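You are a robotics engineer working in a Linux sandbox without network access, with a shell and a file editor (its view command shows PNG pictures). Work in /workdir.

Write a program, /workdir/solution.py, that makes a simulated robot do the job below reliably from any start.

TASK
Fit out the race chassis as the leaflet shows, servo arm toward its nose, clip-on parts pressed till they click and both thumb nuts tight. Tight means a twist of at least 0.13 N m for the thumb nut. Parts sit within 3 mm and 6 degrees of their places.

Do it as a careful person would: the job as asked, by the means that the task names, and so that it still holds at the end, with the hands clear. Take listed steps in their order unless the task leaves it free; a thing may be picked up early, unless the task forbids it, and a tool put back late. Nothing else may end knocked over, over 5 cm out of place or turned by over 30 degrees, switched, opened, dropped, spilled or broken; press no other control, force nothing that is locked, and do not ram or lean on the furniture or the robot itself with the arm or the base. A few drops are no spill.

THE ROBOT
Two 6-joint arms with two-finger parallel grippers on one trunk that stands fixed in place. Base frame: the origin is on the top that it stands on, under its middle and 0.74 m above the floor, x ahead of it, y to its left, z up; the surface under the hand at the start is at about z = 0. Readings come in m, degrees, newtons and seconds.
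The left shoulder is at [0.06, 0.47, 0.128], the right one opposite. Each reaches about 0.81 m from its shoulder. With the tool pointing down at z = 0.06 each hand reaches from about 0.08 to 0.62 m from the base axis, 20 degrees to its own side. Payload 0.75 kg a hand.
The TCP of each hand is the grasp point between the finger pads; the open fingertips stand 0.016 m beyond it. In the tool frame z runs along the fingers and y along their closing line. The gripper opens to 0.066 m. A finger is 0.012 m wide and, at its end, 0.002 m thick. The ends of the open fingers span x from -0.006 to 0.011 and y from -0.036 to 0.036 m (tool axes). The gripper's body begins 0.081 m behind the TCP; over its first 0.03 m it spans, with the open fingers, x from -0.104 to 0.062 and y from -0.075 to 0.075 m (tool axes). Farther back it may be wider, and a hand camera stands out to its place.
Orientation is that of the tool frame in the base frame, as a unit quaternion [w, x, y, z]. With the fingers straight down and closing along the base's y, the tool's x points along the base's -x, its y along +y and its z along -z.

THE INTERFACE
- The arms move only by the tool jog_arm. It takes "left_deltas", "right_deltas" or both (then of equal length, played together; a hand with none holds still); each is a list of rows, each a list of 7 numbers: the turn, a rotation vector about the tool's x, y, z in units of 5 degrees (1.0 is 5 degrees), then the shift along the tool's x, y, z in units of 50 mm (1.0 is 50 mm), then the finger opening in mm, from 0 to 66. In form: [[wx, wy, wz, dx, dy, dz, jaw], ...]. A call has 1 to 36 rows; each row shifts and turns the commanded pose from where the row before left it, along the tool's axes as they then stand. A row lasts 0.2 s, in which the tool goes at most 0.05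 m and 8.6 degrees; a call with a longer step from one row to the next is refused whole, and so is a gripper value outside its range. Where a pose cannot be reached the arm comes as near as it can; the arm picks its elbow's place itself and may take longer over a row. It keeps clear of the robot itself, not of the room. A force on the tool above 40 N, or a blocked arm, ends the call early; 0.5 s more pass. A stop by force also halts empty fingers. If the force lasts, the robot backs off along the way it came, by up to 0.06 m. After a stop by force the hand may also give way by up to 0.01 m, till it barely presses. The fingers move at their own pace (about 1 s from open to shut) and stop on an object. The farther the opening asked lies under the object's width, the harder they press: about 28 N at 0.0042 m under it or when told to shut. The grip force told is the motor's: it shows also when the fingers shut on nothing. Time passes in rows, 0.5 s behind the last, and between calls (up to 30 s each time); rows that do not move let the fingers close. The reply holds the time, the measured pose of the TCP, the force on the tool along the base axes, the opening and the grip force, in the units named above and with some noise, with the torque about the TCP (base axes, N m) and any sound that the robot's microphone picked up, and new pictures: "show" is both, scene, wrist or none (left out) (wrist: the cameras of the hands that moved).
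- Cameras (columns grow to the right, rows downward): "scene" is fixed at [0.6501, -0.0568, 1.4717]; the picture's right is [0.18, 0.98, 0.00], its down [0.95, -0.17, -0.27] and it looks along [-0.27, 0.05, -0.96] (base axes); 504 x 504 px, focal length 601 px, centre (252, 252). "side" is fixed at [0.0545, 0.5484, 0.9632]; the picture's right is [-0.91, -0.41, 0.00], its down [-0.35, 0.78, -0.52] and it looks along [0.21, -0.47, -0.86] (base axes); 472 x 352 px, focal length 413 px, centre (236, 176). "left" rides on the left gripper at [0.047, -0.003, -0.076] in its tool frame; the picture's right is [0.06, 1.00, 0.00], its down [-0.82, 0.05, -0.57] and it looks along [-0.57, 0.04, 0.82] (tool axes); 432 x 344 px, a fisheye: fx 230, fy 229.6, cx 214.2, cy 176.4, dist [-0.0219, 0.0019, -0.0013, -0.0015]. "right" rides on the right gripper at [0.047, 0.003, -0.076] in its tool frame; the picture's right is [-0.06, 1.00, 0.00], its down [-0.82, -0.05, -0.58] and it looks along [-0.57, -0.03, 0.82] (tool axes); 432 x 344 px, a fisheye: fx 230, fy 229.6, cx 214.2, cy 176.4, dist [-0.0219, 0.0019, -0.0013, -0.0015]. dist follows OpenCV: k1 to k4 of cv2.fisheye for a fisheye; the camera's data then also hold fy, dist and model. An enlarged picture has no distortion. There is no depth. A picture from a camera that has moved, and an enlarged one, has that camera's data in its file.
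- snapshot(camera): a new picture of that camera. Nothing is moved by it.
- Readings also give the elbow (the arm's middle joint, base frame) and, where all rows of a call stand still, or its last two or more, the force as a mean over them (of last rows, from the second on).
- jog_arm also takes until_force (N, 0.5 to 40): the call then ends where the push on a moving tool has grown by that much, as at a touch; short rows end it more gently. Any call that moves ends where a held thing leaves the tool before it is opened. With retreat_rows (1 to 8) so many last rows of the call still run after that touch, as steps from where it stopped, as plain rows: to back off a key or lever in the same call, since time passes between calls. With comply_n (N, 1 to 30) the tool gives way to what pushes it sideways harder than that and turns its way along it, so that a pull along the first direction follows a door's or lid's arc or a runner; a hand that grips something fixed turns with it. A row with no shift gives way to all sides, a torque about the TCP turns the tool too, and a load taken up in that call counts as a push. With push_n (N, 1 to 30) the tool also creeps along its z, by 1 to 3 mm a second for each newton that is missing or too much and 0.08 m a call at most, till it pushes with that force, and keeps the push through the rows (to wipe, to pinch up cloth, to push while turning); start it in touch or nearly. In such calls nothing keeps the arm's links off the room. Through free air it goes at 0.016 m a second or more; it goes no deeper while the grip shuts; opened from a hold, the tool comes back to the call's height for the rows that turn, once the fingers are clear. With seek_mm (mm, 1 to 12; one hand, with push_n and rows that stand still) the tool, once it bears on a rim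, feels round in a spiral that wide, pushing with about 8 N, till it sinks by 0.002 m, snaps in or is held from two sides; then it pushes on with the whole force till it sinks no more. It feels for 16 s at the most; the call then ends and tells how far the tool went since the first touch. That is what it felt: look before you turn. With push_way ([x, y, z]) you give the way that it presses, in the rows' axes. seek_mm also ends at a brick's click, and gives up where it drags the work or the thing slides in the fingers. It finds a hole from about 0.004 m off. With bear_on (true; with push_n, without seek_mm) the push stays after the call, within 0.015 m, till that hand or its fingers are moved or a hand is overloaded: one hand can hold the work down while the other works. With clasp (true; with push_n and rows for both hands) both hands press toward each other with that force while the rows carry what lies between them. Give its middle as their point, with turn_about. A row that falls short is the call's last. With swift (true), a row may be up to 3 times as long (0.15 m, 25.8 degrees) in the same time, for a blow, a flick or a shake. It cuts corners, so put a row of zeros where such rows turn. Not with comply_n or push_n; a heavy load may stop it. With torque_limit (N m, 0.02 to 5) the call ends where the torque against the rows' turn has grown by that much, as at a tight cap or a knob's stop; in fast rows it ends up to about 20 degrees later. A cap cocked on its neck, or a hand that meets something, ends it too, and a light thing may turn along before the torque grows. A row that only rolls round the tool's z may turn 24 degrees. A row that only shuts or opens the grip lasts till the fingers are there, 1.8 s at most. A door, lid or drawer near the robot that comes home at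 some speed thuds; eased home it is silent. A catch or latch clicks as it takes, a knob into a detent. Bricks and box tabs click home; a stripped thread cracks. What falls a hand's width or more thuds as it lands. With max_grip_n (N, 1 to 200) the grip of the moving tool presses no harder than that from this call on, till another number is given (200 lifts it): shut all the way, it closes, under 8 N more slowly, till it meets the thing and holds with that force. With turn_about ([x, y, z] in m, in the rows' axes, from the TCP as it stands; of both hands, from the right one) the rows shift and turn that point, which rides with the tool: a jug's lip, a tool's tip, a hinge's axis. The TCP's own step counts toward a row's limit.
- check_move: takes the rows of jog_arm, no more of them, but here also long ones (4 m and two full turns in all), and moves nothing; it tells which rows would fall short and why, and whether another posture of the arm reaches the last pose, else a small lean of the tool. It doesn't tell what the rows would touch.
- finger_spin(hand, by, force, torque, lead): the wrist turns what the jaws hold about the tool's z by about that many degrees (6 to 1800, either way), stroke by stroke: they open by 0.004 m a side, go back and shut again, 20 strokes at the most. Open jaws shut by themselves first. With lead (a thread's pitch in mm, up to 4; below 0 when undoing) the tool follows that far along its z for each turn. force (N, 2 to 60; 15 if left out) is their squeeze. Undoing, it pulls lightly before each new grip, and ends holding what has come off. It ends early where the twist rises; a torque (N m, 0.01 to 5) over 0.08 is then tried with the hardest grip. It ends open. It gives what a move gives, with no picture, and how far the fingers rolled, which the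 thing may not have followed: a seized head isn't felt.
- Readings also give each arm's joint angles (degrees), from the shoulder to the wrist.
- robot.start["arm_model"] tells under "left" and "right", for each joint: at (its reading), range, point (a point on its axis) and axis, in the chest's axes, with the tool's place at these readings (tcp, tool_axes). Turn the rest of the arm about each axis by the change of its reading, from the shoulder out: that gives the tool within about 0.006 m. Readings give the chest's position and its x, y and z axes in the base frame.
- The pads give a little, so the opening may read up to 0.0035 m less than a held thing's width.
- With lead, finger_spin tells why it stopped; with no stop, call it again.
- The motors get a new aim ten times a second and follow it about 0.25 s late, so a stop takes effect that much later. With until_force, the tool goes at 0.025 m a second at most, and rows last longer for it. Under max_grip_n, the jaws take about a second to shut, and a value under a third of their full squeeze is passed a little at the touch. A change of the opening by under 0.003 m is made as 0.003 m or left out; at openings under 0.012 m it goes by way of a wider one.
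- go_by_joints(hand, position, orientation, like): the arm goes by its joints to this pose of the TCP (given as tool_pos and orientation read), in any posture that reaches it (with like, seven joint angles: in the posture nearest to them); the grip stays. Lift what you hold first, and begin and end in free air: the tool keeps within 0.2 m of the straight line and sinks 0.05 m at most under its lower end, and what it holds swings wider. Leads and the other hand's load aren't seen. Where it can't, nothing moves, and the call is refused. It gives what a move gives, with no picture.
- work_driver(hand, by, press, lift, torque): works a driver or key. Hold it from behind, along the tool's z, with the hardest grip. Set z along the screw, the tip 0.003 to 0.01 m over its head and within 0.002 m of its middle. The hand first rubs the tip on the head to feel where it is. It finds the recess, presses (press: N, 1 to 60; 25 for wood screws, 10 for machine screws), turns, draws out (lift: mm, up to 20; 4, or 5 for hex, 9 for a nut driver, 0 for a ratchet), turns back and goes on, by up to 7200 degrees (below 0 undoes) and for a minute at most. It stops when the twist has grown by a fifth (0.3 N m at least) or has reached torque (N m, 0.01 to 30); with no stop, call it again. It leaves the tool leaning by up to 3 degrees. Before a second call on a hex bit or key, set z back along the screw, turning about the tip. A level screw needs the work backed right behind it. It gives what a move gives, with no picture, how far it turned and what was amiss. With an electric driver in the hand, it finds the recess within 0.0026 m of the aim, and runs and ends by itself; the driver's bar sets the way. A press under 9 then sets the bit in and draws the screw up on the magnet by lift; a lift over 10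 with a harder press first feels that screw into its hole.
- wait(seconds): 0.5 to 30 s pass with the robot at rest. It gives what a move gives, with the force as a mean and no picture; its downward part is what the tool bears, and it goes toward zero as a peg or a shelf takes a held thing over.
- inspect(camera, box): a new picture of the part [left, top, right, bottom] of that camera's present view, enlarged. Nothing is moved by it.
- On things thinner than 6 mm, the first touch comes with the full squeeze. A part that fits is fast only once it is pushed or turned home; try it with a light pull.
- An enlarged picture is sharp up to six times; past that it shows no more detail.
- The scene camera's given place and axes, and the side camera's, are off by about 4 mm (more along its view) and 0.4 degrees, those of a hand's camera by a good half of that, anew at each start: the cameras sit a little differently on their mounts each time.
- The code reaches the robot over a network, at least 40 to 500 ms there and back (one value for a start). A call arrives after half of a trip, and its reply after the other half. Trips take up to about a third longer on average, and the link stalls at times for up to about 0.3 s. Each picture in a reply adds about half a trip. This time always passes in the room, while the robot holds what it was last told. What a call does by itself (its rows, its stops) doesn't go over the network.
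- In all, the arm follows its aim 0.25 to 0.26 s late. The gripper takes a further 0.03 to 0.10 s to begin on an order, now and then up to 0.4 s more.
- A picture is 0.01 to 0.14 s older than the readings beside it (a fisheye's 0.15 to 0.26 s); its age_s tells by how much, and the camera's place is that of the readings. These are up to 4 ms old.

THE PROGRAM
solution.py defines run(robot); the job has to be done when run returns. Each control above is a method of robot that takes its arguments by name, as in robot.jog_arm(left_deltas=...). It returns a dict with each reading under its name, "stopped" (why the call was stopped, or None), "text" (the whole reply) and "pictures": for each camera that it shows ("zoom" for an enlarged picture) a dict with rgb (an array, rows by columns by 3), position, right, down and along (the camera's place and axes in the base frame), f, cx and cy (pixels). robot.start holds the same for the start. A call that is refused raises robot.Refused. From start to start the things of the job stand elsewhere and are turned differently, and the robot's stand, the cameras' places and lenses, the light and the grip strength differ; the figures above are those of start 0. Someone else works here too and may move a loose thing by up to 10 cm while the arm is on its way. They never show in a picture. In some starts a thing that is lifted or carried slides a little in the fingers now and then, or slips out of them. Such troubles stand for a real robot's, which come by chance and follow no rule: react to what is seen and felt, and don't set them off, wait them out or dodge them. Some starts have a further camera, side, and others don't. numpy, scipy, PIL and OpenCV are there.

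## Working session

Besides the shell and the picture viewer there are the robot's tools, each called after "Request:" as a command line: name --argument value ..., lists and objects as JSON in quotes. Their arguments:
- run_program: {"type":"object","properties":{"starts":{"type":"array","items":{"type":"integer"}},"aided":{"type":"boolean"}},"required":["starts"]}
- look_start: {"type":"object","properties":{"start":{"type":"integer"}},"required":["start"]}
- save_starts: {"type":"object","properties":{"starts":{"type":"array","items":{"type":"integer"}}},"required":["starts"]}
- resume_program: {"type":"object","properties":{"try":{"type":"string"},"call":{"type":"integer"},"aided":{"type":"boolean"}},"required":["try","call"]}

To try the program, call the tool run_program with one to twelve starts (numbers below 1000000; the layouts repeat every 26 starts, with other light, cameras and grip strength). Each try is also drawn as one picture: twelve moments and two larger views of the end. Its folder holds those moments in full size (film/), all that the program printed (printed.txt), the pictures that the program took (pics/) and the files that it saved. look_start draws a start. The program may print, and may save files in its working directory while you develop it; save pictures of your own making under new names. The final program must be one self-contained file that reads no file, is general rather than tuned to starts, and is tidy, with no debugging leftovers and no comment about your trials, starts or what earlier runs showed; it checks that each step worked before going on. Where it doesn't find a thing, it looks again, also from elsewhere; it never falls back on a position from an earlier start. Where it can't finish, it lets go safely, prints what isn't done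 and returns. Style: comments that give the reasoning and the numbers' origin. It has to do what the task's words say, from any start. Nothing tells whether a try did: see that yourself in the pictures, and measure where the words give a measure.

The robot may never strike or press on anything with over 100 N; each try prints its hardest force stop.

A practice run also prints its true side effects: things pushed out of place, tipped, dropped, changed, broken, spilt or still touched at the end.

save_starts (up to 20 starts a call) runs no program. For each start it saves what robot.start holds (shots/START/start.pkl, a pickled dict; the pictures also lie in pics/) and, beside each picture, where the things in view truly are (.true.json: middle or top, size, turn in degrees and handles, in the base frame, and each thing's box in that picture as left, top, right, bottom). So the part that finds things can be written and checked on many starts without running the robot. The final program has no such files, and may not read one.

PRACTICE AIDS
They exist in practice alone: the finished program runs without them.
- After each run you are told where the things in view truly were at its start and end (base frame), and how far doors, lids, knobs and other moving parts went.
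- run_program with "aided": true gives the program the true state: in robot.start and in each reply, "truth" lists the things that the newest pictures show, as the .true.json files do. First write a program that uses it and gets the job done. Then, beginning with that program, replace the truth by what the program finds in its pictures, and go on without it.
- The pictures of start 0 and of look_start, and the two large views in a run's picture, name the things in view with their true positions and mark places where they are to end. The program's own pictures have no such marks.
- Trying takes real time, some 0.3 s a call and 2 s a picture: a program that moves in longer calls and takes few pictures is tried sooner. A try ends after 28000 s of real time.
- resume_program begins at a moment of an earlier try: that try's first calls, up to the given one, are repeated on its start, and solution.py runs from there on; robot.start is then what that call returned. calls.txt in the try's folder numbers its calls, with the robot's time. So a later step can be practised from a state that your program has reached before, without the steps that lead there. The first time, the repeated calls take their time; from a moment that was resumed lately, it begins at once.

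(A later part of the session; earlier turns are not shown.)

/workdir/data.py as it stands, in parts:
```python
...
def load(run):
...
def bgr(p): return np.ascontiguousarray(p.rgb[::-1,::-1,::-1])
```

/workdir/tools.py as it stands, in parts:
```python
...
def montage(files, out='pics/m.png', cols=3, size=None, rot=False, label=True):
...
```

```bash
cd /workdir; cat src/j_job.py; cat rec.py x5.py x7.py x4.py x6.py build.py
```

```text
# ----------------------------------------------------------------------------
# The job
# ----------------------------------------------------------------------------

class Trouble(Exception):
    """A step didn't work; the part has to be looked for and tried anew."""


@functools.cache
def fingers(jaw):
    return Shape(finger_pieces(jaw))


def fingers_of(arm):
    return fingers(round(arm.width)), arm.tool


def fit_in_hand(part, held, picture, width):
    """The part's pose in the tool's frame. It may have slid along the pads and turned between them."""
    shape, others = part.shape, [(fingers(round(width)), pose())]
    doubt = (1.2, 5, 1.2, 3, 0.7, 3)
    fits = [fit(shape, held, [picture], 12, doubt, others)]
    poses = [nudge(held, np.r_[0, pitch, 0, 0, 0, 0], TIP) @ turn(Z * spin)
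             for pitch in steps(24, min(8, 130 / shape.radius)) for spin in part.spins]
    for _, T in search(shape, poses, grid(steps(10, 1), [0], steps(13, 1)), [picture], 0.6, others, keep=3):
        if all(shape.apart(T, f.T) > 1.5 for f in fits):
            fits.append(fit(shape, T, [picture], 12, doubt, others))
    return max(fits, key=lambda f: f.support + 0.03 * (f is fits[0]))


class Job:
    def __init__(self, robot):
        self.arms = [Arm(robot, 'left'), Arm(robot, 'right')]
        self.frame, self.chassis = Shape(chassis_pieces(), 3), None
        self.parts, self.boards, self.active = kit(), [], None

    def note(self, *words):
        pass

    def things(self, but=None):
        feet = [(ARM_FOOT, shift(*arm.shoulder[:2])) for arm in self.arms]
        return ([TABLE, POLE, *feet, (self.frame, self.chassis)] + self.boards
                + [(p.shape, self.place_of(p)) for p in self.parts
                   if p is not but and self.place_of(p) is not None])

    def place_of(self, part):
        return part.T if part.seat is None else self.chassis @ part.seat

    def near(self, part, T, radius=130):
        """The things that may hide a part."""
        return [(shape, at) for shape, at in self.things(part)[4:]
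                if length(apply(at, shape.middle) - apply(T, part.shape.middle)) < radius + shape.radius]

    def use(self, arm):
        """Only one arm at a time works in the middle."""
        if self.active not in (None, arm):
            self.park(self.active)
        self.active = arm
        return arm

    def park(self, arm):
        arm.travel(shift(210, -450 * arm.side, 250) @ upright(0), jaw=OPEN)

    # Seeing

    def calibrate(self):
        sightings = []
        for arm in self.arms:
            self.use(arm)
            own = -arm.side
            for yaw, slant, distance, y in [(-45, 35, 290, 0), (-100, 30, 290, 0), (0, 30, 290, 20),
                                            (40, 25, 280, 70), (-60, 50, 330, 0), (-150, 25, 280, 60),
                                            (-60, 15, 270, 80), (-20, 35, 380, 50)]:
                for inward in range(0, 161, 20):
                    point = apply(self.chassis, (-inward / 3, (y + inward) * own, 10))
                    T = arm.viewpoint(point, distance, yaw * own, slant)
                    if arm.solve(T) is not None:
                        break
                else:
                    continue
                arm.travel(T)
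                picture = arm.zoom(point, 260)
                known = sum(s[0] is arm for s in sightings)
                pixels, _ = slide(self.frame, self.chassis, picture, 75 if known < 3 else 30)
                seen = fit(self.frame, swing(self.chassis, picture, point, pixels), [picture], 14,
                           (3, 3, 3, 10, 10, 10))
                if seen.support > 0.5:
                    sightings.append((arm, arm.reading, inv(picture.frame) @ seen.T, seen.information))
                    self.chassis, misfits = calibrate(self.arms, self.chassis, self.frame.middle, sightings)
                self.note('cal', arm.name, seen.support, misfits[-1])

    def views(self, arm, point, distance, headings, slant=32):
        """Poses from which an arm can see a point, one for each heading that it can take."""
        things = self.things()
        for heading in headings:
            for off, more in itertools.product((0, 20, -20, 40, -40), (0, 12, -12, 24)):
                T = arm.viewpoint(point, distance, heading + off, slant + more)
                if arm.solve(T) is not None and clearance(apply(T, hand_points(OPEN)), things) > 9:
                    yield T
                    break

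    def measure(self, arm, part, guesses):
        """Takes two close pictures and keeps the best fit to them."""
        point = apply(guesses[0], part.shape.middle)
        bearing = math.degrees(math.atan2(*(point - arm.shoulder)[1::-1]))
        pictures = []
        for T in self.views(arm, point, 150 + part.shape.radius, (bearing - 45, bearing + 45)):
            arm.travel(T, jaw=OPEN, height=min(TRAVEL_HEIGHT, T[2, 3]) if pictures else TRAVEL_HEIGHT)
            pictures.append(arm.zoom(point, 2 * part.shape.radius + 40))
        fits = [fit(part.shape, T, pictures, 25, (12, 12, 12, 6, 6, 6), self.near(part, T)) for T in guesses]
        best = max(fits, key=lambda f: f.support)
        self.note('measure', part.name, [round(f.support, 2) for f in fits], gap(best.T, guesses[fits.index(best)], part.shape.middle))
        self.show(pictures, part, best.T)
        part.T = best.T

    def show(self, *a):
        pass

    def look_in_hand(self, arm, part, held):
        picture = arm.zoom(apply(arm.tool @ held, part.shape.middle), 2 * part.shape.radius + 22)
        picture.frame = arm.mount
        seen = fit_in_hand(part, held, picture, arm.width)
        self.note('in hand', seen.support, gap(seen.T, held, part.shape.middle))
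        self.show([picture], part, seen.T)
        self.keep('hand', part.name, held, picture, arm.width)
        return seen

    def keep(self, *a):
        pass

    def look_at_chassis(self, arm, part, held):
        """Renews the chassis' pose, as this camera sees it from where it is now."""
        point = apply(self.chassis @ part.seats[0], (0, 0, 0))
        picture = arm.zoom(point + unit((arm.eye[:3, 3] - point) * (1, 1, 0)) * 15, 190)
        others = [fingers_of(arm)] + [(p.shape, self.place_of(p)) for p in self.parts if p.seat is not None]
        if held is not None:
            others.append((part.shape, arm.tool @ held))
        seen = fit(self.frame, self.chassis, [picture], 9, (0.25, 0.25, 0.5, 1.5, 1.5, 1), others)
        self.note('chassis', seen.support, seen.count, gap(seen.T, self.chassis, part.seats[0][:3, 3]))
        self.show([picture], self, seen.T, others)
        self.chassis = seen.T

    # Planning

    def plan(self, part):
        """The next move of a part toward its seat."""
        things = self.things(part)
        source = Station(part, part.T, things, (14, 7))
        seats = [Station(part, self.chassis @ seat, things, (6, 4), part.entry + 6) for seat in part.seats]
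        direct = best_move(self.arms, source, seats)
        best = Move(direct.cost - 4)
        for spot, yaw in itertools.product(STAGING_SPOTS[:1], range(0, 360 // len(seats), 30)):
            if best.cost < 1:
                break
            stage = Station(part, resting(part, turn(Z * yaw), spot), things, (14, 7))
            second = best_move(self.arms, stage, seats, best.cost)
            if second.arm:
                first = best_move(self.arms, source, [stage], best.cost - second.cost)
                if first.arm:
                    best = first
                    best.cost += second.cost
        move = best if best.arm else direct
        if not move.arm:
            raise Trouble('no way to take it')
        self.note('plan', part.name, move.arm.name, 'stage' if best.arm else 'seat', move.cost, 'lean', part.leans[move.grasp],
                  'tip', apply(part.grasps[move.grasp], TIP), 'w', part.widths[move.grasp], 'x', move.target.tools[move.grasp][:3, 0])
        return move

    # Handling

    def pick(self, part, move):
        arm, grasp, width = self.use(move.arm), part.grasps[move.grasp], part.widths[move.grasp]
        jaw = move.source.known[arm, move.grasp][1]
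        hover = part.T @ grasp @ shift(z=-BACK_OFF)
        arm.travel(arm.raised(hover, 0), jaw=OPEN)
        picture = arm.zoom(apply(part.T, part.shape.middle), 2 * part.shape.radius + 30)
        seen = fit(part.shape, part.T, [picture], 16, (1.5, 1.5, 1.5, 2, 2, 1), self.near(part, part.T) + [fingers_of(arm)])
        self.note('hover', seen.support, gap(seen.T, part.T, part.shape.middle))
        self.show([picture], part, seen.T)
        part.T = seen.T
        tool = part.T @ grasp
        depth = (apply(inv(tool), apply(part.T, part.shape.corners))[:, 2].min() - TIP[2])
        over = tool @ shift(z=max(depth - 3, -25))
        arm.glide(over, pace=8, jaw=jaw)
        arm.settle(over, within=1)
        arm.glide(tool @ shift(z=-1), pace=4)
        arm.settle(tool, tries=3)
        self.note('at grasp', gap(arm.tool, tool, TIP))
        before = arm.tool
        arm.set_jaw(0)
        self.note('width', arm.width, width, arm.reply[arm.name + '_grip_force'])
        if not width - 5 < arm.width < width + 5:
            arm.set_jaw(jaw)
            raise Trouble('the fingers missed it')
        # The pads square the part up; only its place along them and its lean stay as they were.
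        off = gap(inv(before) @ part.T, inv(grasp), apply(grasp, TIP))
        held = nudge(inv(grasp), off * (0, 1, 0, 1, 0, 1), TIP)
        arm.glide(arm.raised(arm.tool, arm.tool[2, 3] + 30), pace=6, free=False)
        part.T = None
        return self.look_in_hand(arm, part, held).T

    def set_down(self, arm, part, held, T, width):
        arm.travel(arm.raised(shift(z=15) @ T @ inv(held), 0))
        held = self.look_in_hand(arm, part, held).T
        arm.glide(shift(z=3) @ T @ inv(held), pace=4)
        arm.press(T @ inv(held), 3, held[:3, 3])
        part.T = arm.tool @ held
        self.let_go(arm, width + 14)

    def let_go(self, arm, jaw):
        arm.play([arm.reading + arm.lead(arm.joints).mean(0)], hold=1)
        arm.set_jaw(jaw)
        arm.glide(arm.raised(arm.tool, arm.tool[2, 3] + 30), pace=6, free=False)

    def insert(self, arm, part, held, seat, width):
        def tool(height):
            return self.chassis @ seat @ shift(z=height) @ inv(held)

        arm.travel(arm.raised(tool(part.entry + 10), 0))
        for height in (part.entry + 5, part.entry + 1.5):
            held = self.look_in_hand(arm, part, held).T
            self.look_at_chassis(arm, part, held)
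            arm.glide(tool(height), pace=3)
            arm.settle(tool(height), held[:3, 3])
            self.note('over seat', gap(arm.tool @ held, self.chassis @ seat))
        arm.heard = ''
        for force in (2, 6, 10, 14, 18, 22) if part.name not in ('nut',) else (2, 5):
            if 'snap' in arm.heard or (not part.clips and force > 10):
                break
            arm.press(tool(0), force, held[:3, 3])
            self.note('pressed', force, gap(arm.tool @ held, self.chassis @ seat), np.array(arm.reply[arm.name + '_contact_force']), arm.heard)
        held = self.look_in_hand(arm, part, held).T
        self.look_at_chassis(arm, part, held)
        self.note('seated', gap(arm.tool @ held, self.chassis @ seat))
        if part.name == 'nut':
            self.tighten(arm, part)
        self.let_go(arm, width + 6)
        part.seat = seat

    def fit_part(self, part):
        self.find(part)
        while part.seat is None:
            move = self.plan(part)
            held = self.pick(part, move)
            if move.target.rise:
                self.insert(move.arm, part, held, inv(self.chassis) @ move.target.T, part.widths[move.grasp])
            else:
                self.set_down(move.arm, part, held, move.target.T, part.widths[move.grasp])
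import pickle,traceback,time
np.set_printoptions(precision=2,suppress=True,linewidth=200)
class Rec:
    def __init__(s,robot): s.r=robot;s.start=robot.start;s.Refused=robot.Refused;s.log=[('start',robot.start)];s.tag='';s.truth={};s.base=0;s.first=robot.start
    def __getattr__(s,n):
        def f(**k):
            r=getattr(s.r,n)(**k);s.log.append((n,s.tag,k,r));return r
        return f
    def save(s): pickle.dump(s.log,open('log.pkl','wb'));pickle.dump(KEPT,open('kept.pkl','wb'))
def draw(p,shape,T,others,text,k=1.0):
    im=cv2.resize(p.rgb[...,::-1],None,fx=k,fy=k,interpolation=cv2.INTER_CUBIC)
    w=visible_edges(shape,T,p,others)
    if len(w):
        e=Edges(shape,T,p,w,2.5);_,wt=e.match(np.zeros(len(w)),0.8);wt=wt/e.share
        for u,g in zip(e.pixel,wt):
            cv2.circle(im,tuple(int(v) for v in np.round(((u+.5)*k-.5)*16)),12,(0,255,0) if g>.5 else (255,0,255),-1,cv2.LINE_AA,4)
    im=np.ascontiguousarray(im[::-1,::-1]);cv2.putText(im,text,(3,16),0,0.55,(0,0,255),2)
    return im
def _note(self,*w): print(f'[{len(self.R.log)-1}]',*[round(float(x),2) if isinstance(x,float) else x for x in w])
def _show(self,pictures,part,T,others=()):
    for i,p in enumerate(pictures):
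        n=len(self.R.log)-len(pictures)+i
        cv2.imwrite(f'v{n:04d}.jpg',draw(p,getattr(part,'shape',self.frame),T,others,f'{n} '+getattr(part,'name','chassis')))
Job.note=_note;Job.show=_show
KEPT=[]
def _plain(x):
    if isinstance(x,Picture): return dict(rgb=x.rgb,f=x.f,cx=x.centre[0]+.5,cy=x.centre[1]+.5,frame=x.frame)
    if isinstance(x,(list,tuple)): return [_plain(v) for v in x]
    return x
def _keep(self,*a): KEPT.append([len(self.R.log)-1]+_plain(a))
Job.keep=_keep
def save_state(J):
    n=len(J.R.log)-1+getattr(J.R,'base',0)
    st=dict(arms=[{k:v for k,v in a.__dict__.items() if k not in('robot','reply')} for a in J.arms],
      parts=[{k:v for k,v in p.__dict__.items() if k not in('shape','grasps','_fits','widths','ranks','leans')} for p in J.parts],
      chassis=J.chassis,active=None if J.active is None else J.arms.index(J.active),start=getattr(J.R,'first',J.R.start),n=n,extra=getattr(J,'extra',None))
    pickle.dump(st,open(f'state{n}.pkl','wb'));print('STATE',n)
def load_state(robot,path):
    st=pickle.load(open(path,'rb'));R=Rec(robot);now=R.start;R.start=R.first=st['start'];J=Job(R);J.R=R;R.base=st['n']
    for a,d in zip(J.arms,st['arms']): a.__dict__.update(d);a.reply=now
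    for p,d in zip(J.parts,st['parts']): p.__dict__.update({k:v for k,v in d.items() if k in('T','seat','truth','tight','seen')})
    J.chassis=st['chassis'];J.active=None if st['active'] is None else J.arms[st['active']];J.extra=st['extra']
    return R,J
NAMES={'speed controller':'speed controller','receiver':'radio receiver','servo':'steering servo','fan':'cooling fan','cover':'receiver cover','servo arm':'servo arm','motor':'brushless motor','heat sink':'heat sink','battery':'race battery','brace':'battery brace','nut':'thumb nut','wing':'buggy wing','clamp':'wing clamp'}
def truth_pose(part,t,extra=90):
    return shift(*np.array(t['centre'])*1e3)@turn(Z*(t['yaw']+extra))@shift(*-part.shape.middle)
def _find(self,part):
    arm=self.use(self.arms[int(part.T[1,3]<self.chassis[1,3])])
    self.measure(arm,part,[truth_pose(part,part.truth,e) for e in ((0,90,180,270) if part.name=='servo arm' else (90,95,100,105,110) if part.name=='nut' else (90,270))])
Job.find=_find
def place_nut(J,part):
    J.find(part);move=J.plan(part);held=J.pick(part,move);arm=move.arm;seat=inv(J.chassis)@move.target.T
    def tool(height):
        T=J.chassis@seat@shift(z=height);U=arm.tool@held
        spin=wrap(math.degrees(math.atan2(*(inv(T)@J.chassis@seat@shift(z=height)@inv(held0)@held)[1::-1,0])),360)
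        return T@turn(Z*spin)@inv(held)
    held0=held
    arm.travel(arm.raised(tool(22),0))
    for height in (17,13.5):
        held=J.look_in_hand(arm,part,held).T;J.look_at_chassis(arm,part,held)
        arm.glide(tool(height),pace=3);arm.settle(tool(height),held[:3,3]);J.note('over seat',gap(arm.tool@held,J.chassis@seat))
    arm.press(tool(5),2,held[:3,3]);J.note('pressed',gap(arm.tool@held,J.chassis@seat))
    held=J.look_in_hand(arm,part,held).T;J.look_at_chassis(arm,part,held);J.note('seated',gap(arm.tool@held,J.chassis@seat),held[:3,3])
    J.extra=held;part.seat=seat
def run(robot):
    R=Rec(robot);J=Job(R);J.R=R;tr=list(robot.start['truth'])
    try:
        t=[t for t in tr if t['name']=='race chassis'][0];J.chassis=shift(t['centre'][0]*1e3,t['centre'][1]*1e3,28)
        for p in J.parts:
            p.truth=[t for t in tr if t['name']==NAMES[p.name]][0];tr.remove(p.truth);p.T=truth_pose(p,p.truth)
        J.boards=[(Shape([box(600,500,0,6,'any',edges='')]),shift(450,s*400+J.chassis[1,3])) for s in(1,-1)]
        J.active=J.arms[1];J.calibrate()
        for p in [J.parts[k] for k in (8,9)]: J.fit_part(p)
        save_state(J)
        place_nut(J,J.parts[10]);save_state(J)
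        print('.\n'*25)
    finally: R.save()
def views(self, arm, point, distance, headings, slant=32):
    things = self.things()
    for heading in headings:
        for off, more in sorted(itertools.product(steps(180, 20), steps(30, 10)), key=lambda o: abs(o[0]) + 2.5 * abs(o[1])):
            T = arm.viewpoint(point, distance, heading + off, slant + more)
            if arm.solve(T) is not None and clearance(apply(T, hand_points(OPEN)), things) > 9:
                yield T
                break
Job.views=views
def run(robot):
    R=Rec(robot);J=Job(R);J.R=R;tr=list(robot.start['truth']);J.note=lambda *a:None
    try:
        t=[t for t in tr if t['name']=='race chassis'][0];J.chassis=shift(t['centre'][0]*1e3,t['centre'][1]*1e3,28);J.keep('truth',list(tr))
        for p in J.parts:
            p.truth=[t for t in tr if t['name']==NAMES[p.name]][0];tr.remove(p.truth);p.T=truth_pose(p,p.truth)
        J.active=J.arms[1]
        for arm in J.arms:
            J.use(arm);P=np.array([340,0,30.]);arm.travel(arm.viewpoint(P,400,55*arm.side,40));J.keep('overview',arm.name,arm.zoom(P,600))
        J.calibrate();J.keep('chassis',J.chassis)
        for arm in J.arms[::-1]:
            J.use(arm)
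            for x,y in [(-55,260),(125,260),(125,420),(-55,420)]:
                P=apply(J.chassis,(x,-y*arm.side,-15));b=math.degrees(math.atan2(*(P-arm.shoulder)[1::-1]))
                for T in J.views(arm,P,320,[b],20):
                    arm.travel(T,jaw=OPEN);J.keep('tile',arm.name,P,arm.zoom(P,270),arm.tool)
            for p in J.parts:
                if (p.T[1,3]<J.chassis[1,3])!=(arm.side>0): continue
                P=np.array(p.truth['centre'])*1e3;b=math.degrees(math.atan2(*(P-arm.shoulder)[1::-1]));pics=[]
                for T in J.views(arm,P,150+p.shape.radius,(b-45,b+45)):
                    arm.travel(T,jaw=OPEN,height=min(TRAVEL_HEIGHT,T[2,3]) if pics else TRAVEL_HEIGHT);pics.append(arm.zoom(P,2*p.shape.radius+45))
                J.keep('close',p.name,p.truth,pics,arm.name)
        arm.set_jaw(0);print('grip',arm.reply['left_grip_force'])
    finally: R.log=[];R.save()
NAMES={'speed controller':'speed controller','receiver':'radio receiver','servo':'steering servo','fan':'cooling fan','cover':'receiver cover','servo arm':'servo arm','motor':'brushless motor','heat sink':'heat sink','battery':'race battery','brace':'battery brace','nut':'thumb nut','wing':'buggy wing','clamp':'wing clamp'}
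def truth_pose(part,t,extra=90):
    return shift(*np.array(t['centre'])*1e3)@turn(Z*(t['yaw']+extra))@shift(*-part.shape.middle)
def _find(self,part):
    arm=self.use(self.arms[int(part.T[1,3]<self.chassis[1,3])])
    self.measure(arm,part,[truth_pose(part,part.truth,e) for e in ((0,90,180,270) if part.name=='servo arm' else (90,270))])
def _tighten(self,arm,part):
    for k in range(4):
        r=arm.call('finger_spin',hand=arm.name,by=720,force=20,torque=0.16,lead=1.5);print([l for l in r['text'].splitlines() if not l.startswith(('left_','right_','chest','clock'))])
        arm.aim=arm.reading.copy();arm.in_step=False
        self.note('spun',gap(arm.tool,self.chassis@part.seats[0]@upright(0),TIP))
        if k==1: break
Job.find=_find;Job.tighten=_tighten
def run(robot):
    R=Rec(robot);J=Job(R);J.R=R;tr=list(robot.start['truth'])
    try:
        t=[t for t in tr if t['name']=='race chassis'][0];J.chassis=shift(t['centre'][0]*1e3,t['centre'][1]*1e3,28)
        for p in J.parts:
            p.truth=[t for t in tr if t['name']==NAMES[p.name]][0];tr.remove(p.truth);p.T=truth_pose(p,p.truth)
        J.boards=[(Shape([box(600,500,0,6,'any',edges='')]),shift(450,s*400+J.chassis[1,3])) for s in(1,-1)]
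        J.active=J.arms[1];J.calibrate()
        print(J.chassis[:3,3],[(a.offsets,gap(a.mount,a.told_mount)) for a in J.arms])
        for p in J.parts:
            try: J.fit_part(p)
            except (Trouble,Stopped) as e: print('FAILED',p.name,repr(e));J.active.set_jaw(OPEN)
        J.park(J.active)
        print('.\n'*25)
    finally: R.save()
def tq(arm): return float(np.dot(arm.reply[arm.name+'_ft_torque'],arm.read_pose(arm.reply)[:3,2]))
def nut_truth(r,near):
    t=min([t for t in r.get('truth',[]) if t['name']=='thumb nut'],key=lambda t:length(np.array(t['centre'])*1e3-near),default=None)
    return t and (t['centre'],t['yaw'],t['tilt'],t['foot_top_z'])
def run(robot):
    R,J=load_state(robot,'/workdir/runs/024_start18/state233.pkl')
    arm=J.arms[0];part=J.parts[10];stud=J.chassis@part.seats[0];nut=stud
    def see():
        pic=arm.zoom(apply(nut,(0,0,6)),45);oth=[fingers_of(arm)]
        b=search(part.shape,[stud@turn(Z*s) for s in part.spins],grid(steps(4,.7),steps(4,.7),np.arange(-1,8,.7)),[pic],.35,oth)
        f=fit(part.shape,b[0][1],[pic],8,(.3,.3,5,2,2,3),oth);J.show([pic],part,f.T)
        J.note('nut',f.support,gap(f.T,stud),nut_truth(R.log[-1][3],stud[:3,3]));return f.T
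    try:
        for k in range(9):
            out=[]
            arm.play([arm.reading+arm.lead(arm.joints).mean(0)],jaw=27,hold=2)
            a=arm.aim.copy();a[5]=-160*arm.side;arm.play([a],hold=1)
            nut=see()
            T=arm.tool;T=shift(*(apply(nut,(0,0,4.5))-apply(T,TIP)))@T;arm.settle(T)
            arm.set_jaw(0);save_state(J)
            while arm.joints[5]*arm.side<135:
                a=arm.aim.copy();a[5]+=8*arm.side;arm.play([a],hold=1);out.append(round(tq(arm),2))
                if out[-1]<-0.13: break
            J.note('stroke',apply(arm.tool,TIP)-nut[:3,3],out,arm.width,arm.heard.replace('None',''))
            if out[-1]<-0.13: break
        r0=arm.reading[5]
        for c in range(60):
            a=arm.aim.copy();a[5]+=arm.side*1.5;arm.play([a],hold=2);print(f'{arm.side*(arm.reading[5]-r0):.1f}/{arm.side*(a[5]-arm.reading[5]):.1f}/{-tq(arm):.2f}'+arm.heard.replace('None',''),end='  ');arm.heard=''
            if abs(arm.reading[5])>170: break
        print()
        arm.play([arm.reading+arm.lead(arm.joints).mean(0)],jaw=27,hold=2);see()
    finally: R.save()
import sys,glob
def build(extra=None,skip=()):
    s='\n\n\n'.join(open(f).read().strip('\n') for f in sorted(glob.glob('/workdir/src/*.py')) if not any(k in f for k in skip))+'\n'
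    for f in extra or []: s+='\n\n'+open(f).read()
    open('/workdir/solution.py','w').write(s)
if __name__=='__main__': build(sys.argv[1:])
```

```bash
cd /workdir; cat dev.py data.py t19.py t18.py t17.py replay.py sv.py; ls runs
```

```text
import pickle,glob,sys,json,time
import numpy as np, cv2
np.set_printoptions(precision=2,suppress=True,linewidth=200)
for _f in sorted(glob.glob('/workdir/src/*.py')): exec(compile(open(_f).read(),_f,'exec'))
from tools import montage
def frame_of(c): return pose(Rotation.from_matrix(np.c_[c['right'],c['down'],c['along']]).as_matrix(),np.array(c['position'])*1e3)
def tool_of(r,h):
    q=r[h+'_orientation'];return pose(Rotation.from_quat([q[1],q[2],q[3],q[0]]).as_matrix(),np.array(r[h+'_tool_pos'])*1e3)
def views(run,tag):
    L=pickle.load(open(f'/workdir/runs/{run}/log.pkl','rb'));out=[];last=L[0][1]
    for i,e in enumerate(L[1:],1):
        if 'clock' in e[3]: last=e[3]
        if e[0]=='inspect' and e[1]==tag:
            c=e[3]['pictures']['zoom'];p=Picture(c,frame_of(c));p.i=i;p.hand=e[2]['camera'];p.read=last;p.start=L[0][1];p.raw=p.frame.copy();out.append(p)
    return out
def draw(p,items,k=1.5,crop=None,text=''):
    im=cv2.resize(p.rgb[...,::-1],None,fx=k,fy=k,interpolation=cv2.INTER_CUBIC);allp=[]
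    for it in items:
        shape,T=it[:2];others=it[2] if len(it)>2 else ()
        w=visible_edges(shape,T,p,others)
        if not len(w): continue
        e=Edges(shape,T,p,w,2.5);_,wt=e.match(np.zeros(len(w)),0.8);wt=wt/e.share
        for u,g in zip(e.pixel,wt):
            cv2.circle(im,tuple(int(v) for v in np.round(((u+.5)*k-.5)*16)),12,(0,255,0) if g>.5 else (255,0,255),-1,cv2.LINE_AA,4)
        allp.append(e.pixel)
    if crop is not None and allp:
        a=np.concatenate(allp)*k;c=(a.min(0)+a.max(0))/2;r=(a.max(0)-a.min(0)).max()/2+crop
        im=cv2.getRectSubPix(im,(int(2*r),int(2*r)),tuple(np.round(c)))
    im=np.ascontiguousarray(im[::-1,::-1]);cv2.putText(im,f"{getattr(p,'i','')} {text}",(3,16),0,0.55,(0,0,255),2)
    return im
def bundle(build,par,free,obs,iters=4,reach=4,sigma=2.0,doubt=(5,5,5,20,20,20)):
    """obs: list of [picture,T,others]; refines par (dict) and the Ts."""
    par=dict(par);par0=dict(par)
    for it in range(iters):
        counts=[];orig=Shape.samples_on
        Shape.samples_on=staticmethod(lambda a,b,s:(counts.append(orig(a,b,s)),counts[-1])[1])
        S=build(par);V=[]
        for n in free:
            c=iter(counts);Shape.samples_on=staticmethod(lambda a,b,s:next(c))
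            q=dict(par);q[n]+=0.02;V.append(build(q))
        Shape.samples_on=staticmethod(orig)
        n=len(free);H=np.eye(n)/sigma**2;g=np.array([par0[k]-par[k] for k in free])/sigma**2;sup=[];res=[]
        for o in obs:
            p=o[0];oth=o[2] if len(o)>2 else ()
            f=fit(S,o[1],[p],reach,doubt,oth);o[1]=T=f.T;sup.append(f.support)
            w=visible_edges(S,T,p,oth);e=Edges(S,T,p,w,reach*1.5)
            off,wt=e.match(np.zeros(len(w)),max(0.7,reach/2.5*(1-it/iters)))
            eye=apply(inv(T),p.frame[:3,3])
            J=np.array([((p.project(apply(T,v.edge_points(eye,w)[0]))-e.pixel)*e.normal).sum(1)/0.02 for v in V]).T
            J[np.abs(J)>50]=0
            A=e.rates;Q=np.linalg.inv(A.T*wt@A+np.diag(1/np.square(doubt)));B=J.T*wt@A
            H+=J.T*wt@J-B@Q@B.T;g+=J.T*wt@off-B@Q@(A.T*wt@off);res.append(np.sqrt(wt@off**2/wt.sum()))
        d=np.linalg.solve(H,g)
        for k,v in zip(free,d): par[k]+=v
    sd=np.sqrt(np.diag(np.linalg.inv(H)))
    print('support %.2f min %.2f rms %.2f'%(np.mean(sup),np.min(sup),np.mean(res)),' '.join(f'{k}={par[k]:.2f}'+(f'(~{s:.1f})' if s>.25 else '') for k,s in zip(free,sd)))
    return par
def rectify(p,T,o,a,b,ra,rb,k=6,step=5):
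    A,B=np.meshgrid(np.arange(ra[0]*k,ra[1]*k)/k,np.arange(rb[1]*k,rb[0]*k,-1)/k)
    Q=np.array(o)+A[...,None]*a+B[...,None]*b
    u=p.project(apply(T,Q)).astype('f4');im=cv2.remap(p.rgb[...,::-1],u[...,0],u[...,1],cv2.INTER_CUBIC)
    for i in range(-500,500,step):
        for j in range(-500,500,step):
            if ra[0]<i<ra[1] and rb[0]<j<rb[1]: cv2.circle(im,(int((i-ra[0])*k),int((rb[1]-j)*k)),1,(0,0,255) if i%10==0 and j%10==0 else (0,255,255),-1)
    for i in range(-500,500,10):
        if ra[0]<i<ra[1]: cv2.putText(im,str(i),(int((i-ra[0])*k)-8,12),0,0.4,(0,0,255))
        if rb[0]<i<rb[1]: cv2.putText(im,str(i),(0,int((rb[1]-i)*k)+4),0,0.4,(0,0,255))
    return im
def bestviews(obs,c,n,count=2):
    sc=[]
    for o in obs:
        p,T=o[:2];e=apply(inv(T),p.frame[:3,3])-c;u=p.project(apply(T,c))
        sc.append((unit(e)@n)*p.f/length(e) if p.holds(u,45) else -9)
    return [obs[i] for i in np.argsort(sc)[::-1][:count]]
from dev import *
def pic(d): return Picture(d,d['frame'])
def load(run):
    K=pickle.load(open(glob.glob(f'/workdir/runs/{run}/kept.pkl')[0],'rb'));D=dict(overview=[],tile=[],close=[])
    for k in K:
        if k[1]=='truth': D['truth']=k[2]
        if k[1]=='chassis': D['chassis']=k[2]
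        if k[1]=='overview': D['overview'].append(pic(k[3]))
        if k[1]=='tile': p=pic(k[4]);p.spot=k[3];p.tool=k[5];p.hand=k[2];D['tile'].append(p)
        if k[1]=='close': D['close'].append((k[2],k[3],[pic(x) for x in k[4]]))
    return D
STARTS=[27,28,31,36,37,40,50,34,38,29]
def bgr(p): return np.ascontiguousarray(p.rgb[::-1,::-1,::-1])
from data import *
from multiprocessing import Pool
K={p.name:p for p in kit()}
def one(s):
    D=load(f'026_start{s}');out=[];rng=np.random.default_rng(s)
    for n,t,P in D['close']:
        if len(sys.argv)>1 and n not in sys.argv[1:]: continue
        part=K[n];t0=time.time();c=np.array(t['centre'])*1e3
        F=recognise(part,P,c+rng.uniform(-6,6,3),[]);b=F[0]
        def same(f): return min(length(turn_of(f.T@turn(Z*360*k/part.repeats)@inv(b.T))) for k in range(part.repeats))<25 and length(gap(f.T,b.T,part.shape.middle)[3:])<5
        second=next((f for f in F if not same(f)),None)
        yaw=wrap(math.degrees(math.atan2(b.T[1,0],b.T[0,0]))-t['yaw']-90,360/part.repeats)
        out.append((n,s,b.support,second.support if second else 0,apply(b.T,part.shape.middle)-c,angle(b.T[:3,2],Z),t['tilt'],yaw,time.time()-t0,b.T))
    return out
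if __name__=='__main__':
    R=sum(Pool(2).map(one,STARTS),[]);pickle.dump(R,open('/tmp/t19.pkl','wb'))
    for n in K:
        r=[x for x in R if x[0]==n]
        if not r: continue
        print(n,'t %.1f'%np.mean([x[8] for x in r]),' '.join('%.2f/%.2f'%x[2:4] for x in r),'mean',np.mean([x[4] for x in r],0))
        for x in r:
            if np.abs(x[4]).max()>4.5 or abs(x[5]-x[6])>5 or (x[6]<20 and abs(x[7])>5 and n!='nut'): print('    BAD',x[1],'%.2f'%x[2],x[4],'tilt %.0f/%d yaw %.0f'%x[5:8])
from data import *
S=Shape(chassis_pieces(),3)
COL={'speed controller':'grey','radio receiver':'green','steering servo':'grey','cooling fan':'grey','receiver cover':'blue','servo arm':'red','brushless motor':'grey','heat sink':'purple','race battery':'red','battery brace':'grey','thumb nut':'green','buggy wing':'yellow','wing clamp':'blue'}
BGR=dict(red=(0,0,255),yellow=(0,160,160),green=(0,255,0),blue=(255,0,0),purple=(255,0,255),grey=(255,255,0))
ims=[];areas={}
for s in STARTS:
    D=load(f'026_start{s}');spots=[];t0=time.time()
    for p in D['tile']:
        hid=silhouette(p,[(S,D['chassis']),(fingers(66),p.tool)],4)
        sp=spots_in(p,hid,15);spots+=sp
        im=p.rgb[...,::-1].copy();im[hid]//=2
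        for x in sp: cv2.circle(im,tuple(int(v) for v in p.project(x.place)),int(math.sqrt(x.area/3.14)/0.62),BGR[x.colour],2 if x.whole else 1)
        if s in map(int,sys.argv[1:]): ims.append(np.ascontiguousarray(im[::-1,::-1]))
    used=set();o=[]
    for name,t,_ in D['close']:
        c=np.array(t['centre'])*1e3;m=[x for x in spots if x.colour==COL[t['name']] and length((x.place-c)[:2])<(70 if name in('wing','brace','battery') else 28)]
        used|=set(map(id,m));w=[x for x in m if x.whole]
        areas.setdefault(name,[]).append(sorted([(round(x.area),round(length((x.place-c)[:2]))) for x in w],key=lambda a:a[1]) or [('p',round(x.area),round(length((x.place-c)[:2]))) for x in m])
    print(s,round(time.time()-t0,1),'spurious',[x.colour[:3]+str(round(x.area)) for x in spots if id(x) not in used and x.whole and x.area>200],sum(id(x) not in used and not x.whole for x in spots))
for k,v in areas.items():
  if k not in('nut','servo arm','cover','heat sink'): print(k,[a[0] if a else None for a in v])
if ims: montage(ims,cols=4,size=380)
from data import *
S=Shape(chassis_pieces(),3)
for s in STARTS:
    D=load(f'026_start{s}')
    for p in D['overview']:
        t0=time.time();m=np.array([340,0,32.])
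        o=p.overhead(m,760,1.25)
        b=search(S,[shift(340,0,28)@turn(Z*a) for a in range(0,360,5)],grid(steps(100,4),steps(160,4),[0]),[o],2.5,stride=3)
        t1=time.time();fs=[fit(S,T,[p],12,(3,3,3,10,10,10)) for _,T in b]
        print(s,[round(x[0],2) for x in b],[round(float(f.support),2) for f in fs],gap(max(fs,key=lambda f:f.support).T,D['chassis']),round(t1-t0,1),round(time.time()-t1,1))
"""replay(run, patch): runs a try's own solution.py against its log."""
import pickle,glob,os,sys
class End(Exception): pass
def replay(run,patch=None,source=None,stop=None):
    run=glob.glob(f'/workdir/runs/{run}*')[0];L=pickle.load(open(run+'/log.pkl','rb'))
    class Refused(Exception): pass
    class Fake:
        start=L[0][1];k=0
        def __getattr__(s,n):
            def f(**kw):
                s.k+=1
                if s.k>=len(L) or (stop and s.k>stop): raise End()
                assert L[s.k][0]==n,(s.k,L[s.k][0],n)
                if isinstance(L[s.k][3],str): raise Refused(L[s.k][3])
                return L[s.k][3]
            return f
    Fake.Refused=Refused
    G={'__name__':'sol'};exec(compile(open(source or run+'/solution.py').read(),'sol','exec'),G)
    G['Rec'].save=lambda s:None
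    os.makedirs('/tmp/rp',exist_ok=True);os.chdir('/tmp/rp');F=Fake()
    if patch: patch(G,F)
    try: G['run'](F)
    except End: pass
    os.chdir('/workdir');return G
import sys,glob,cv2
from tools import montage
run=sys.argv[1];run=sorted(glob.glob('runs/*'))[-1] if run=='-' else glob.glob(f'runs/{run}*')[0]
ids=[a for a in sys.argv[2:] if not a.startswith(('c','s'))];cols=[int(a[1:]) for a in sys.argv[2:] if a[0]=='c'] or [4];size=[int(a[1:]) for a in sys.argv[2:] if a[0]=='s'] or [None]
F=[]
for a in ids:
    lo,hi=map(int,a.split('-')) if '-' in a else (int(a),int(a))
    F+=[f for f in sorted(glob.glob(run+'/v*.jpg')) if lo<=int(f.split('/v')[-1][:4])<=hi]
montage([cv2.imread(f) for f in F],cols=cols[0],size=size[0])
003_start0
004_start0
005_start0
006_start3
007_start2
008_start0
009_start4
010_start4
011_start2
012_start2
013_start2
013_start3
014_start10
015_start10
016_start10
017_start4
018_start18
019_start18
020_start18
021_start18
022_start18
023_start18
024_start18
025_start18
026_start27
026_start28
026_start29
026_start31
026_start34
026_start36
026_start37
026_start38
026_start40
026_start50
```

View /workdir/start0/pics/000_scene.png

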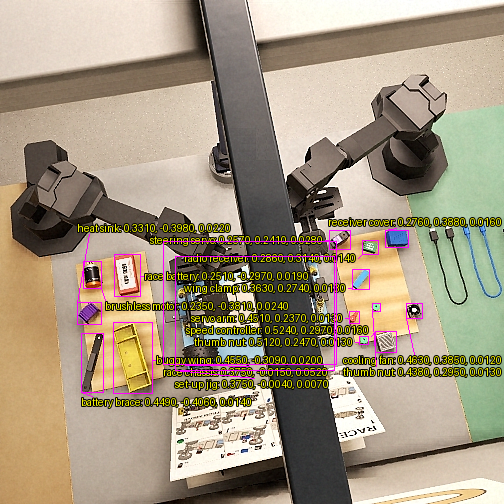

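```bash
cd /workdir; export OMP_NUM_THREADS=1 OPENBLAS_NUM_THREADS=1; python t18.py 36 2>&1 | tail -22; cat tools.py; python -c "
from data import *
D=load('026_start36')
for t in D['truth']: print(t)
"
```

```text
27 0.5 spurious ['gre2548', 'gre2337', 'gre395', 'gre856', 'gre1705', 'gre227', 'gre846', 'gre919'] 25
28 0.5 spurious ['gre2840', 'gre754', 'gre515', 'gre364', 'gre221', 'pur320', 'gre900', 'gre935'] 24
31 0.4 spurious ['gre244', 'gre376', 'gre342', 'gre426', 'gre2276', 'gre548', 'gre397', 'gre477', 'gre238', 'pur381', 'gre1961', 'gre256', 'gre924', 'gre854'] 30
36 0.5 spurious ['gre2313', 'gre2205', 'pur337', 'gre204', 'red218', 'gre905', 'gre718'] 28
37 0.4 spurious ['gre1859', 'gre2854', 'gre780', 'gre214', 'gre1652', 'pur321', 'gre3451', 'gre826', 'gre916'] 22
40 0.4 spurious ['yel690', 'gre2316', 'yel316', 'gre471', 'gre456', 'gre331', 'gre308', 'gre1630', 'gre2296', 'gre326', 'gre359', 'pur444', 'gre1950', 'pur424', 'gre911', 'gre989'] 30
50 0.4 spurious ['gre408', 'gre2172', 'gre2361', 'gre1300', 'gre207', 'pur415', 'gre3493', 'gre499', 'gre261', 'gre233', 'pur399', 'gre970', 'gre413', 'gre786', 'gre853'] 21
34 0.4 spurious ['gre476', 'gre487', 'gre2847', 'gre626', 'gre613', 'gre3131', 'gre273', 'gre398', 'pur350', 'gre1899', 'gre332', 'pur278', 'gre914', 'gre906'] 22
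38 0.4 spurious ['gre238', 'gre472', 'gre1882', 'gre2108', 'yel1625', 'gre2679', 'gre411', 'gre506', 'gre3156', 'gre211', 'pur377', 'pur239', 'gre841', 'gre882'] 22
29 0.3 spurious ['gre2787', 'gre497', 'yel342', 'gre289', 'gre1847', 'gre2828', 'gre2764', 'gre394', 'gre319', 'gre378', 'gre552', 'gre936', 'gre817'] 25
motor [(2809, 11), (3537, 9), (3221, 5), (3200, 7), (3566, 3), (2625, 3), (2537, 4), ('p', 852, 17), (2436, 2), (3970, 12)]
battery [(3444, 9), (2997, 14), (1756, 19), (3231, 14), (4416, 7), (5208, 7), (4993, 5), (4936, 4), (5233, 5), (4950, 3)]
brace [(3529, 3), (1337, 44), (3593, 3), (3836, 8), (4077, 10), (4197, 10), (4570, 13), (3826, 6), (4338, 16), (4150, 11)]
wing [(9448, 2), (6859, 21), (99, 62), (6800, 21), (8660, 9), (4461, 8), (5455, 9), (9813, 5), (8916, 12), (8119, 7)]
speed controller [(2371, 3), (2249, 3), (2527, 1), (2763, 4), (2153, 8), (2363, 6), (1831, 6), (2482, 10), (2381, 6), (2256, 9)]
receiver [(784, 1), (913, 6), (816, 1), (792, 4), (844, 11), (826, 6), (819, 6), (820, 9), (790, 8), (799, 6)]
servo [(1837, 3), (1577, 21), (1811, 6), (1706, 8), ('p', 2110, 7), (1751, 1), (436, 14), (1679, 6), (1762, 4), (2053, 9)]
fan [(1231, 2), (1334, 4), (1521, 1), (1637, 3), (1351, 11), (1178, 3), (1521, 5), (1251, 11), (1336, 6), (1544, 4)]
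clamp [(872, 2), (922, 4), (828, 1), (854, 6), (1068, 14), (809, 8), (833, 7), (920, 8), (852, 8), (983, 8)]
import cv2, numpy as np, sys, glob
def montage(files, out='pics/m.png', cols=3, size=None, rot=False, label=True):
    ims=[]
    for f in files:
        im=cv2.imread(f) if isinstance(f,str) else f.copy()
        if rot: im=np.ascontiguousarray(im[::-1,::-1])
        if size: 
            k=size/max(im.shape[:2]); im=cv2.resize(im,None,fx=k,fy=k,interpolation=cv2.INTER_CUBIC if k>1 else cv2.INTER_AREA)
        if label and isinstance(f,str): cv2.putText(im,f.split('/')[-1][:-4],(3,12),0,0.4,(0,0,255),1)
        ims.append(im)
    H=max(i.shape[0] for i in ims);W=max(i.shape[1] for i in ims)
    cols=min(cols,len(ims))
    rows=(len(ims)+cols-1)//cols
    M=np.zeros((rows*H,cols*W,3),np.uint8)
    for k,i in enumerate(ims): M[k//cols*H:k//cols*H+i.shape[0],k%cols*W:k%cols*W+i.shape[1]]=i
    cv2.imwrite(out,M)
if __name__=='__main__':
    import argparse
    a=argparse.ArgumentParser();a.add_argument('f',nargs='+');a.add_argument('-c',type=int,default=3);a.add_argument('-s',type=int,default=None);a.add_argument('-r',action='store_true');a.add_argument('-o',default='pics/m.png')
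    a=a.parse_args();montage(a.f,a.o,a.c,a.s,a.r)
{'name': 'steering servo', 'centre': [0.226, 0.339, 0.028], 'size': [0.02, 0.054, 0.044], 'yaw': -100.0, 'tilt': 0, 'foot_top_z': [0.006, 0.05]}
{'name': 'radio receiver', 'centre': [0.215, 0.389, 0.014], 'size': [0.034, 0.024, 0.016], 'yaw': 119.0, 'tilt': 0, 'foot_top_z': [0.006, 0.022]}
{'name': 'speed controller', 'centre': [0.354, 0.299, 0.017], 'size': [0.04, 0.037, 0.022], 'yaw': 31.0, 'tilt': 0, 'foot_top_z': [0.006, 0.028]}
{'name': 'brushless motor', 'centre': [0.205, -0.322, 0.024], 'size': [0.036, 0.065, 0.036], 'yaw': -92.0, 'tilt': 3, 'foot_top_z': [0.005, 0.043]}
{'name': 'race battery', 'centre': [0.218, -0.232, 0.019], 'size': [0.047, 0.096, 0.025], 'yaw': 83.0, 'tilt': 0, 'foot_top_z': [0.006, 0.031]}
{'name': 'battery brace', 'centre': [0.369, -0.361, 0.014], 'size': [0.018, 0.14, 0.015], 'yaw': 166.0, 'tilt': 0, 'foot_top_z': [0.006, 0.021]}
{'name': 'buggy wing', 'centre': [0.384, -0.244, 0.02], 'size': [0.056, 0.154, 0.028], 'yaw': -92.0, 'tilt': 0, 'foot_top_z': [0.006, 0.034]}
{'name': 'servo arm', 'centre': [0.296, 0.331, 0.013], 'size': [0.032, 0.016, 0.013], 'yaw': -100.0, 'tilt': 0, 'foot_top_z': [0.006, 0.019]}
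{'name': 'receiver cover', 'centre': [0.296, 0.433, 0.017], 'size': [0.048, 0.038, 0.021], 'yaw': 163.0, 'tilt': 0, 'foot_top_z': [0.006, 0.027]}
{'name': 'cooling fan', 'centre': [0.366, 0.394, 0.012], 'size': [0.03, 0.03, 0.011], 'yaw': -100.0, 'tilt': 0, 'foot_top_z': [0.006, 0.017]}
{'name': 'heat sink', 'centre': [0.459, -0.388, 0.014], 'size': [0.044, 0.028, 0.032], 'yaw': 177.0, 'tilt': 90, 'foot_top_z': [0.0, 0.028]}
{'name': 'thumb nut', 'centre': [0.45, 0.286, 0.013], 'size': [0.019, 0.019, 0.013], 'yaw': -155.0, 'tilt': 0, 'foot_top_z': [0.006, 0.019]}
{'name': 'thumb nut', 'centre': [0.483, 0.385, 0.01], 'size': [0.019, 0.019, 0.013], 'yaw': -90.0, 'tilt': 43, 'foot_top_z': [-0.003, 0.022]}
{'name': 'wing clamp', 'centre': [0.421, 0.407, 0.013], 'size': [0.016, 0.052, 0.014], 'yaw': 125.0, 'tilt': 0, 'foot_top_z': [0.006, 0.02]}
{'name': 'race chassis', 'centre': [0.325, 0.035, 0.052], 'size': [0.394, 0.246, 0.094], 'yaw': -90.0, 'tilt': 0, 'foot_top_z': [0.005, 0.099]}
{'name': 'set-up jig', 'centre': [0.325, 0.046, 0.007], 'size': [0.36, 0.264, 0.014], 'yaw': -90.0, 'tilt': 0, 'foot_top_z': [0.0, 0.014]}
```

View /workdir/pics/m.png

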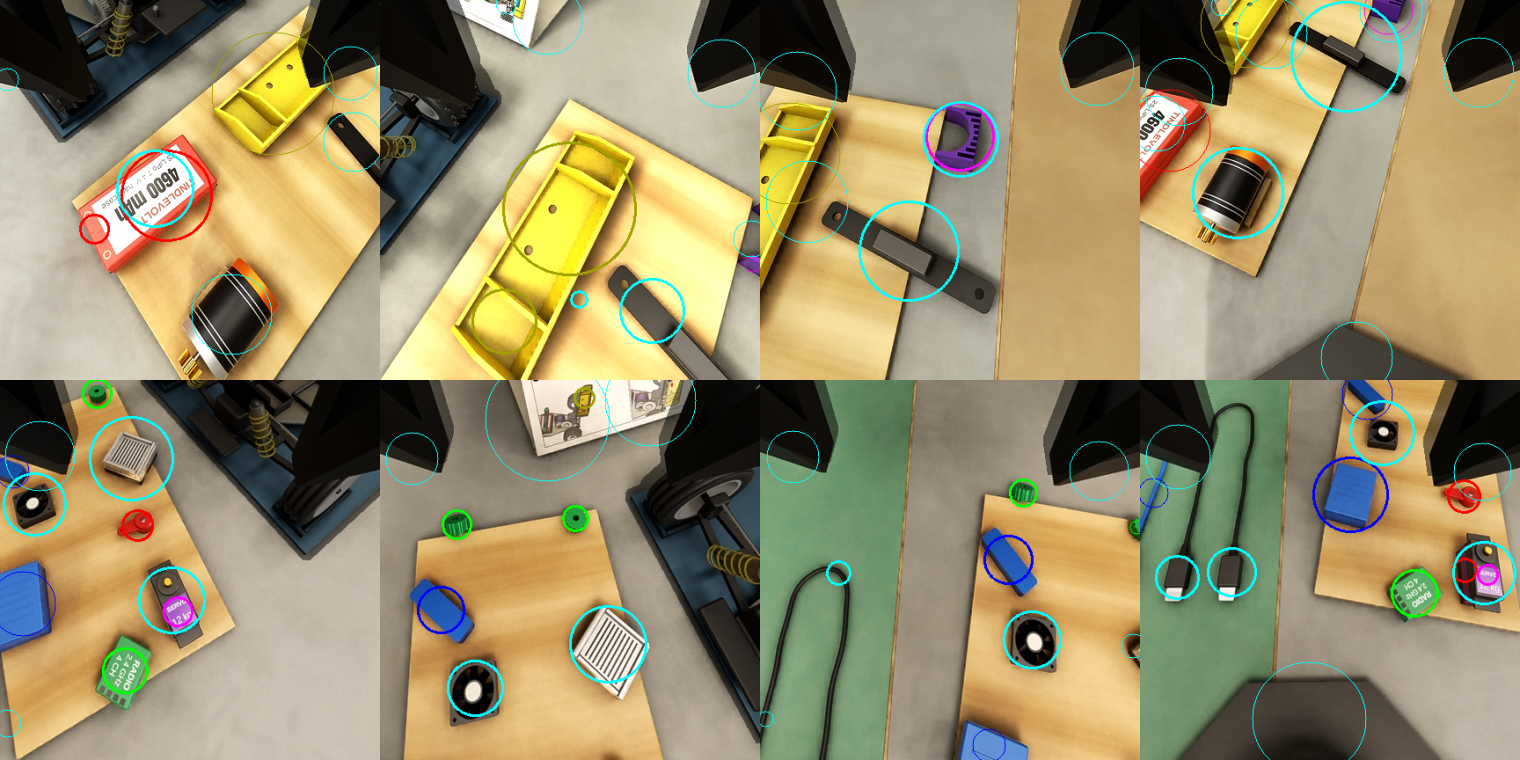

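```bash
cd /workdir; ls shots | head -40 | tr '\n' ' '; python - <<'E'
import json,glob,pickle,collections
names=collections.Counter()
for f in sorted(glob.glob('shots/*/pics/*.true.json'))+sorted(glob.glob('shots/*/*.true.json')):
    d=json.load(open(f))
    th=d if isinstance(d,list) else d.get('things',d)
    for t in th: names[t['name']]+=1
print(names)
for run in ['018_start18','017_start4','016_start10','013_start2']:
    try: L=pickle.load(open(f'runs/{run}/log.pkl','rb'))
    except Exception as e: print(e); continue
    seen={}
    for e in L[1:]:
        if isinstance(e[3],dict):
            for t in e[3].get('truth',[]): seen.setdefault(t['name'],t)
    print(run)
    for n,t in seen.items():
        if n not in names: print('  ',t)
E
```

```text
0 1 10 11 12 13 14 15 16 17 18 19 2 20 21 22 23 24 25 26 27 3 4 5 52 6 7 8 9 Counter({'thumb nut': 232, 'steering servo': 116, 'radio receiver': 116, 'speed controller': 116, 'brushless motor': 116, 'race battery': 116, 'battery brace': 116, 'buggy wing': 116, 'servo arm': 116, 'receiver cover': 116, 'cooling fan': 116, 'heat sink': 116, 'wing clamp': 116, 'race chassis': 116, 'set-up jig': 84, 'radio parts board': 32})
018_start18
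   {'name': 'motor parts board', 'centre': [0.311, -0.328, 0.008], 'size': [0.176, 0.32, 0.015], 'yaw': -90.0, 'tilt': 0, 'foot_top_z': [0.0, 0.015]}
   {'name': 'sensor plug', 'centre': [0.234, 0.485, 0.006], 'size': [0.017, 0.012, 0.043], 'yaw': 90.0, 'tilt': 90, 'foot_top_z': [0.0, 0.012]}
   {'name': 'sensor lead', 'centre': [0.338, 0.506, 0.003], 'corners': [[0.255, 0.527, 0.006], [0.255, 0.485, 0.006], [0.411, 0.493, 0.002], [0.407, 0.522, 0.002]], 'top_z': 0.006}
017_start4
   {'name': 'motor parts board', 'centre': [0.357, -0.324, 0.008], 'size': [0.176, 0.32, 0.015], 'yaw': -90.0, 'tilt': 0, 'foot_top_z': [0.0, 0.015]}
   {'name': 'sensor plug', 'centre': [0.234, 0.485, 0.006], 'size': [0.017, 0.012, 0.043], 'yaw': 90.0, 'tilt': 90, 'foot_top_z': [0.0, 0.012]}
   {'name': 'sensor lead', 'centre': [0.338, 0.506, 0.003], 'corners': [[0.255, 0.527, 0.006], [0.255, 0.485, 0.006], [0.411, 0.493, 0.002], [0.407, 0.522, 0.002]], 'top_z': 0.006}
[Errno 2] No such file or directory: 'runs/016_start10/log.pkl'
[Errno 2] No such file or directory: 'runs/013_start2/log.pkl'
```

```bash
cd /workdir; python - <<'E'
from data import *
ims=[]
for s in [27,28,31,37,50,34]:
    D=load(f'026_start{s}');print(s,D['chassis'][:3,3])
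    ims.append(bgr(D['overview'][0]))
montage(ims,cols=3,size=432)
E
```

```text
27 [ 324.8  -112.25   28.05]
28 [320.82 -13.31  27.95]
31 [375.53  36.31  28.02]
37 [366.87  37.8   28.26]
50 [373.64 -17.61  27.86]
34 [370.11 -62.47  28.08]
```

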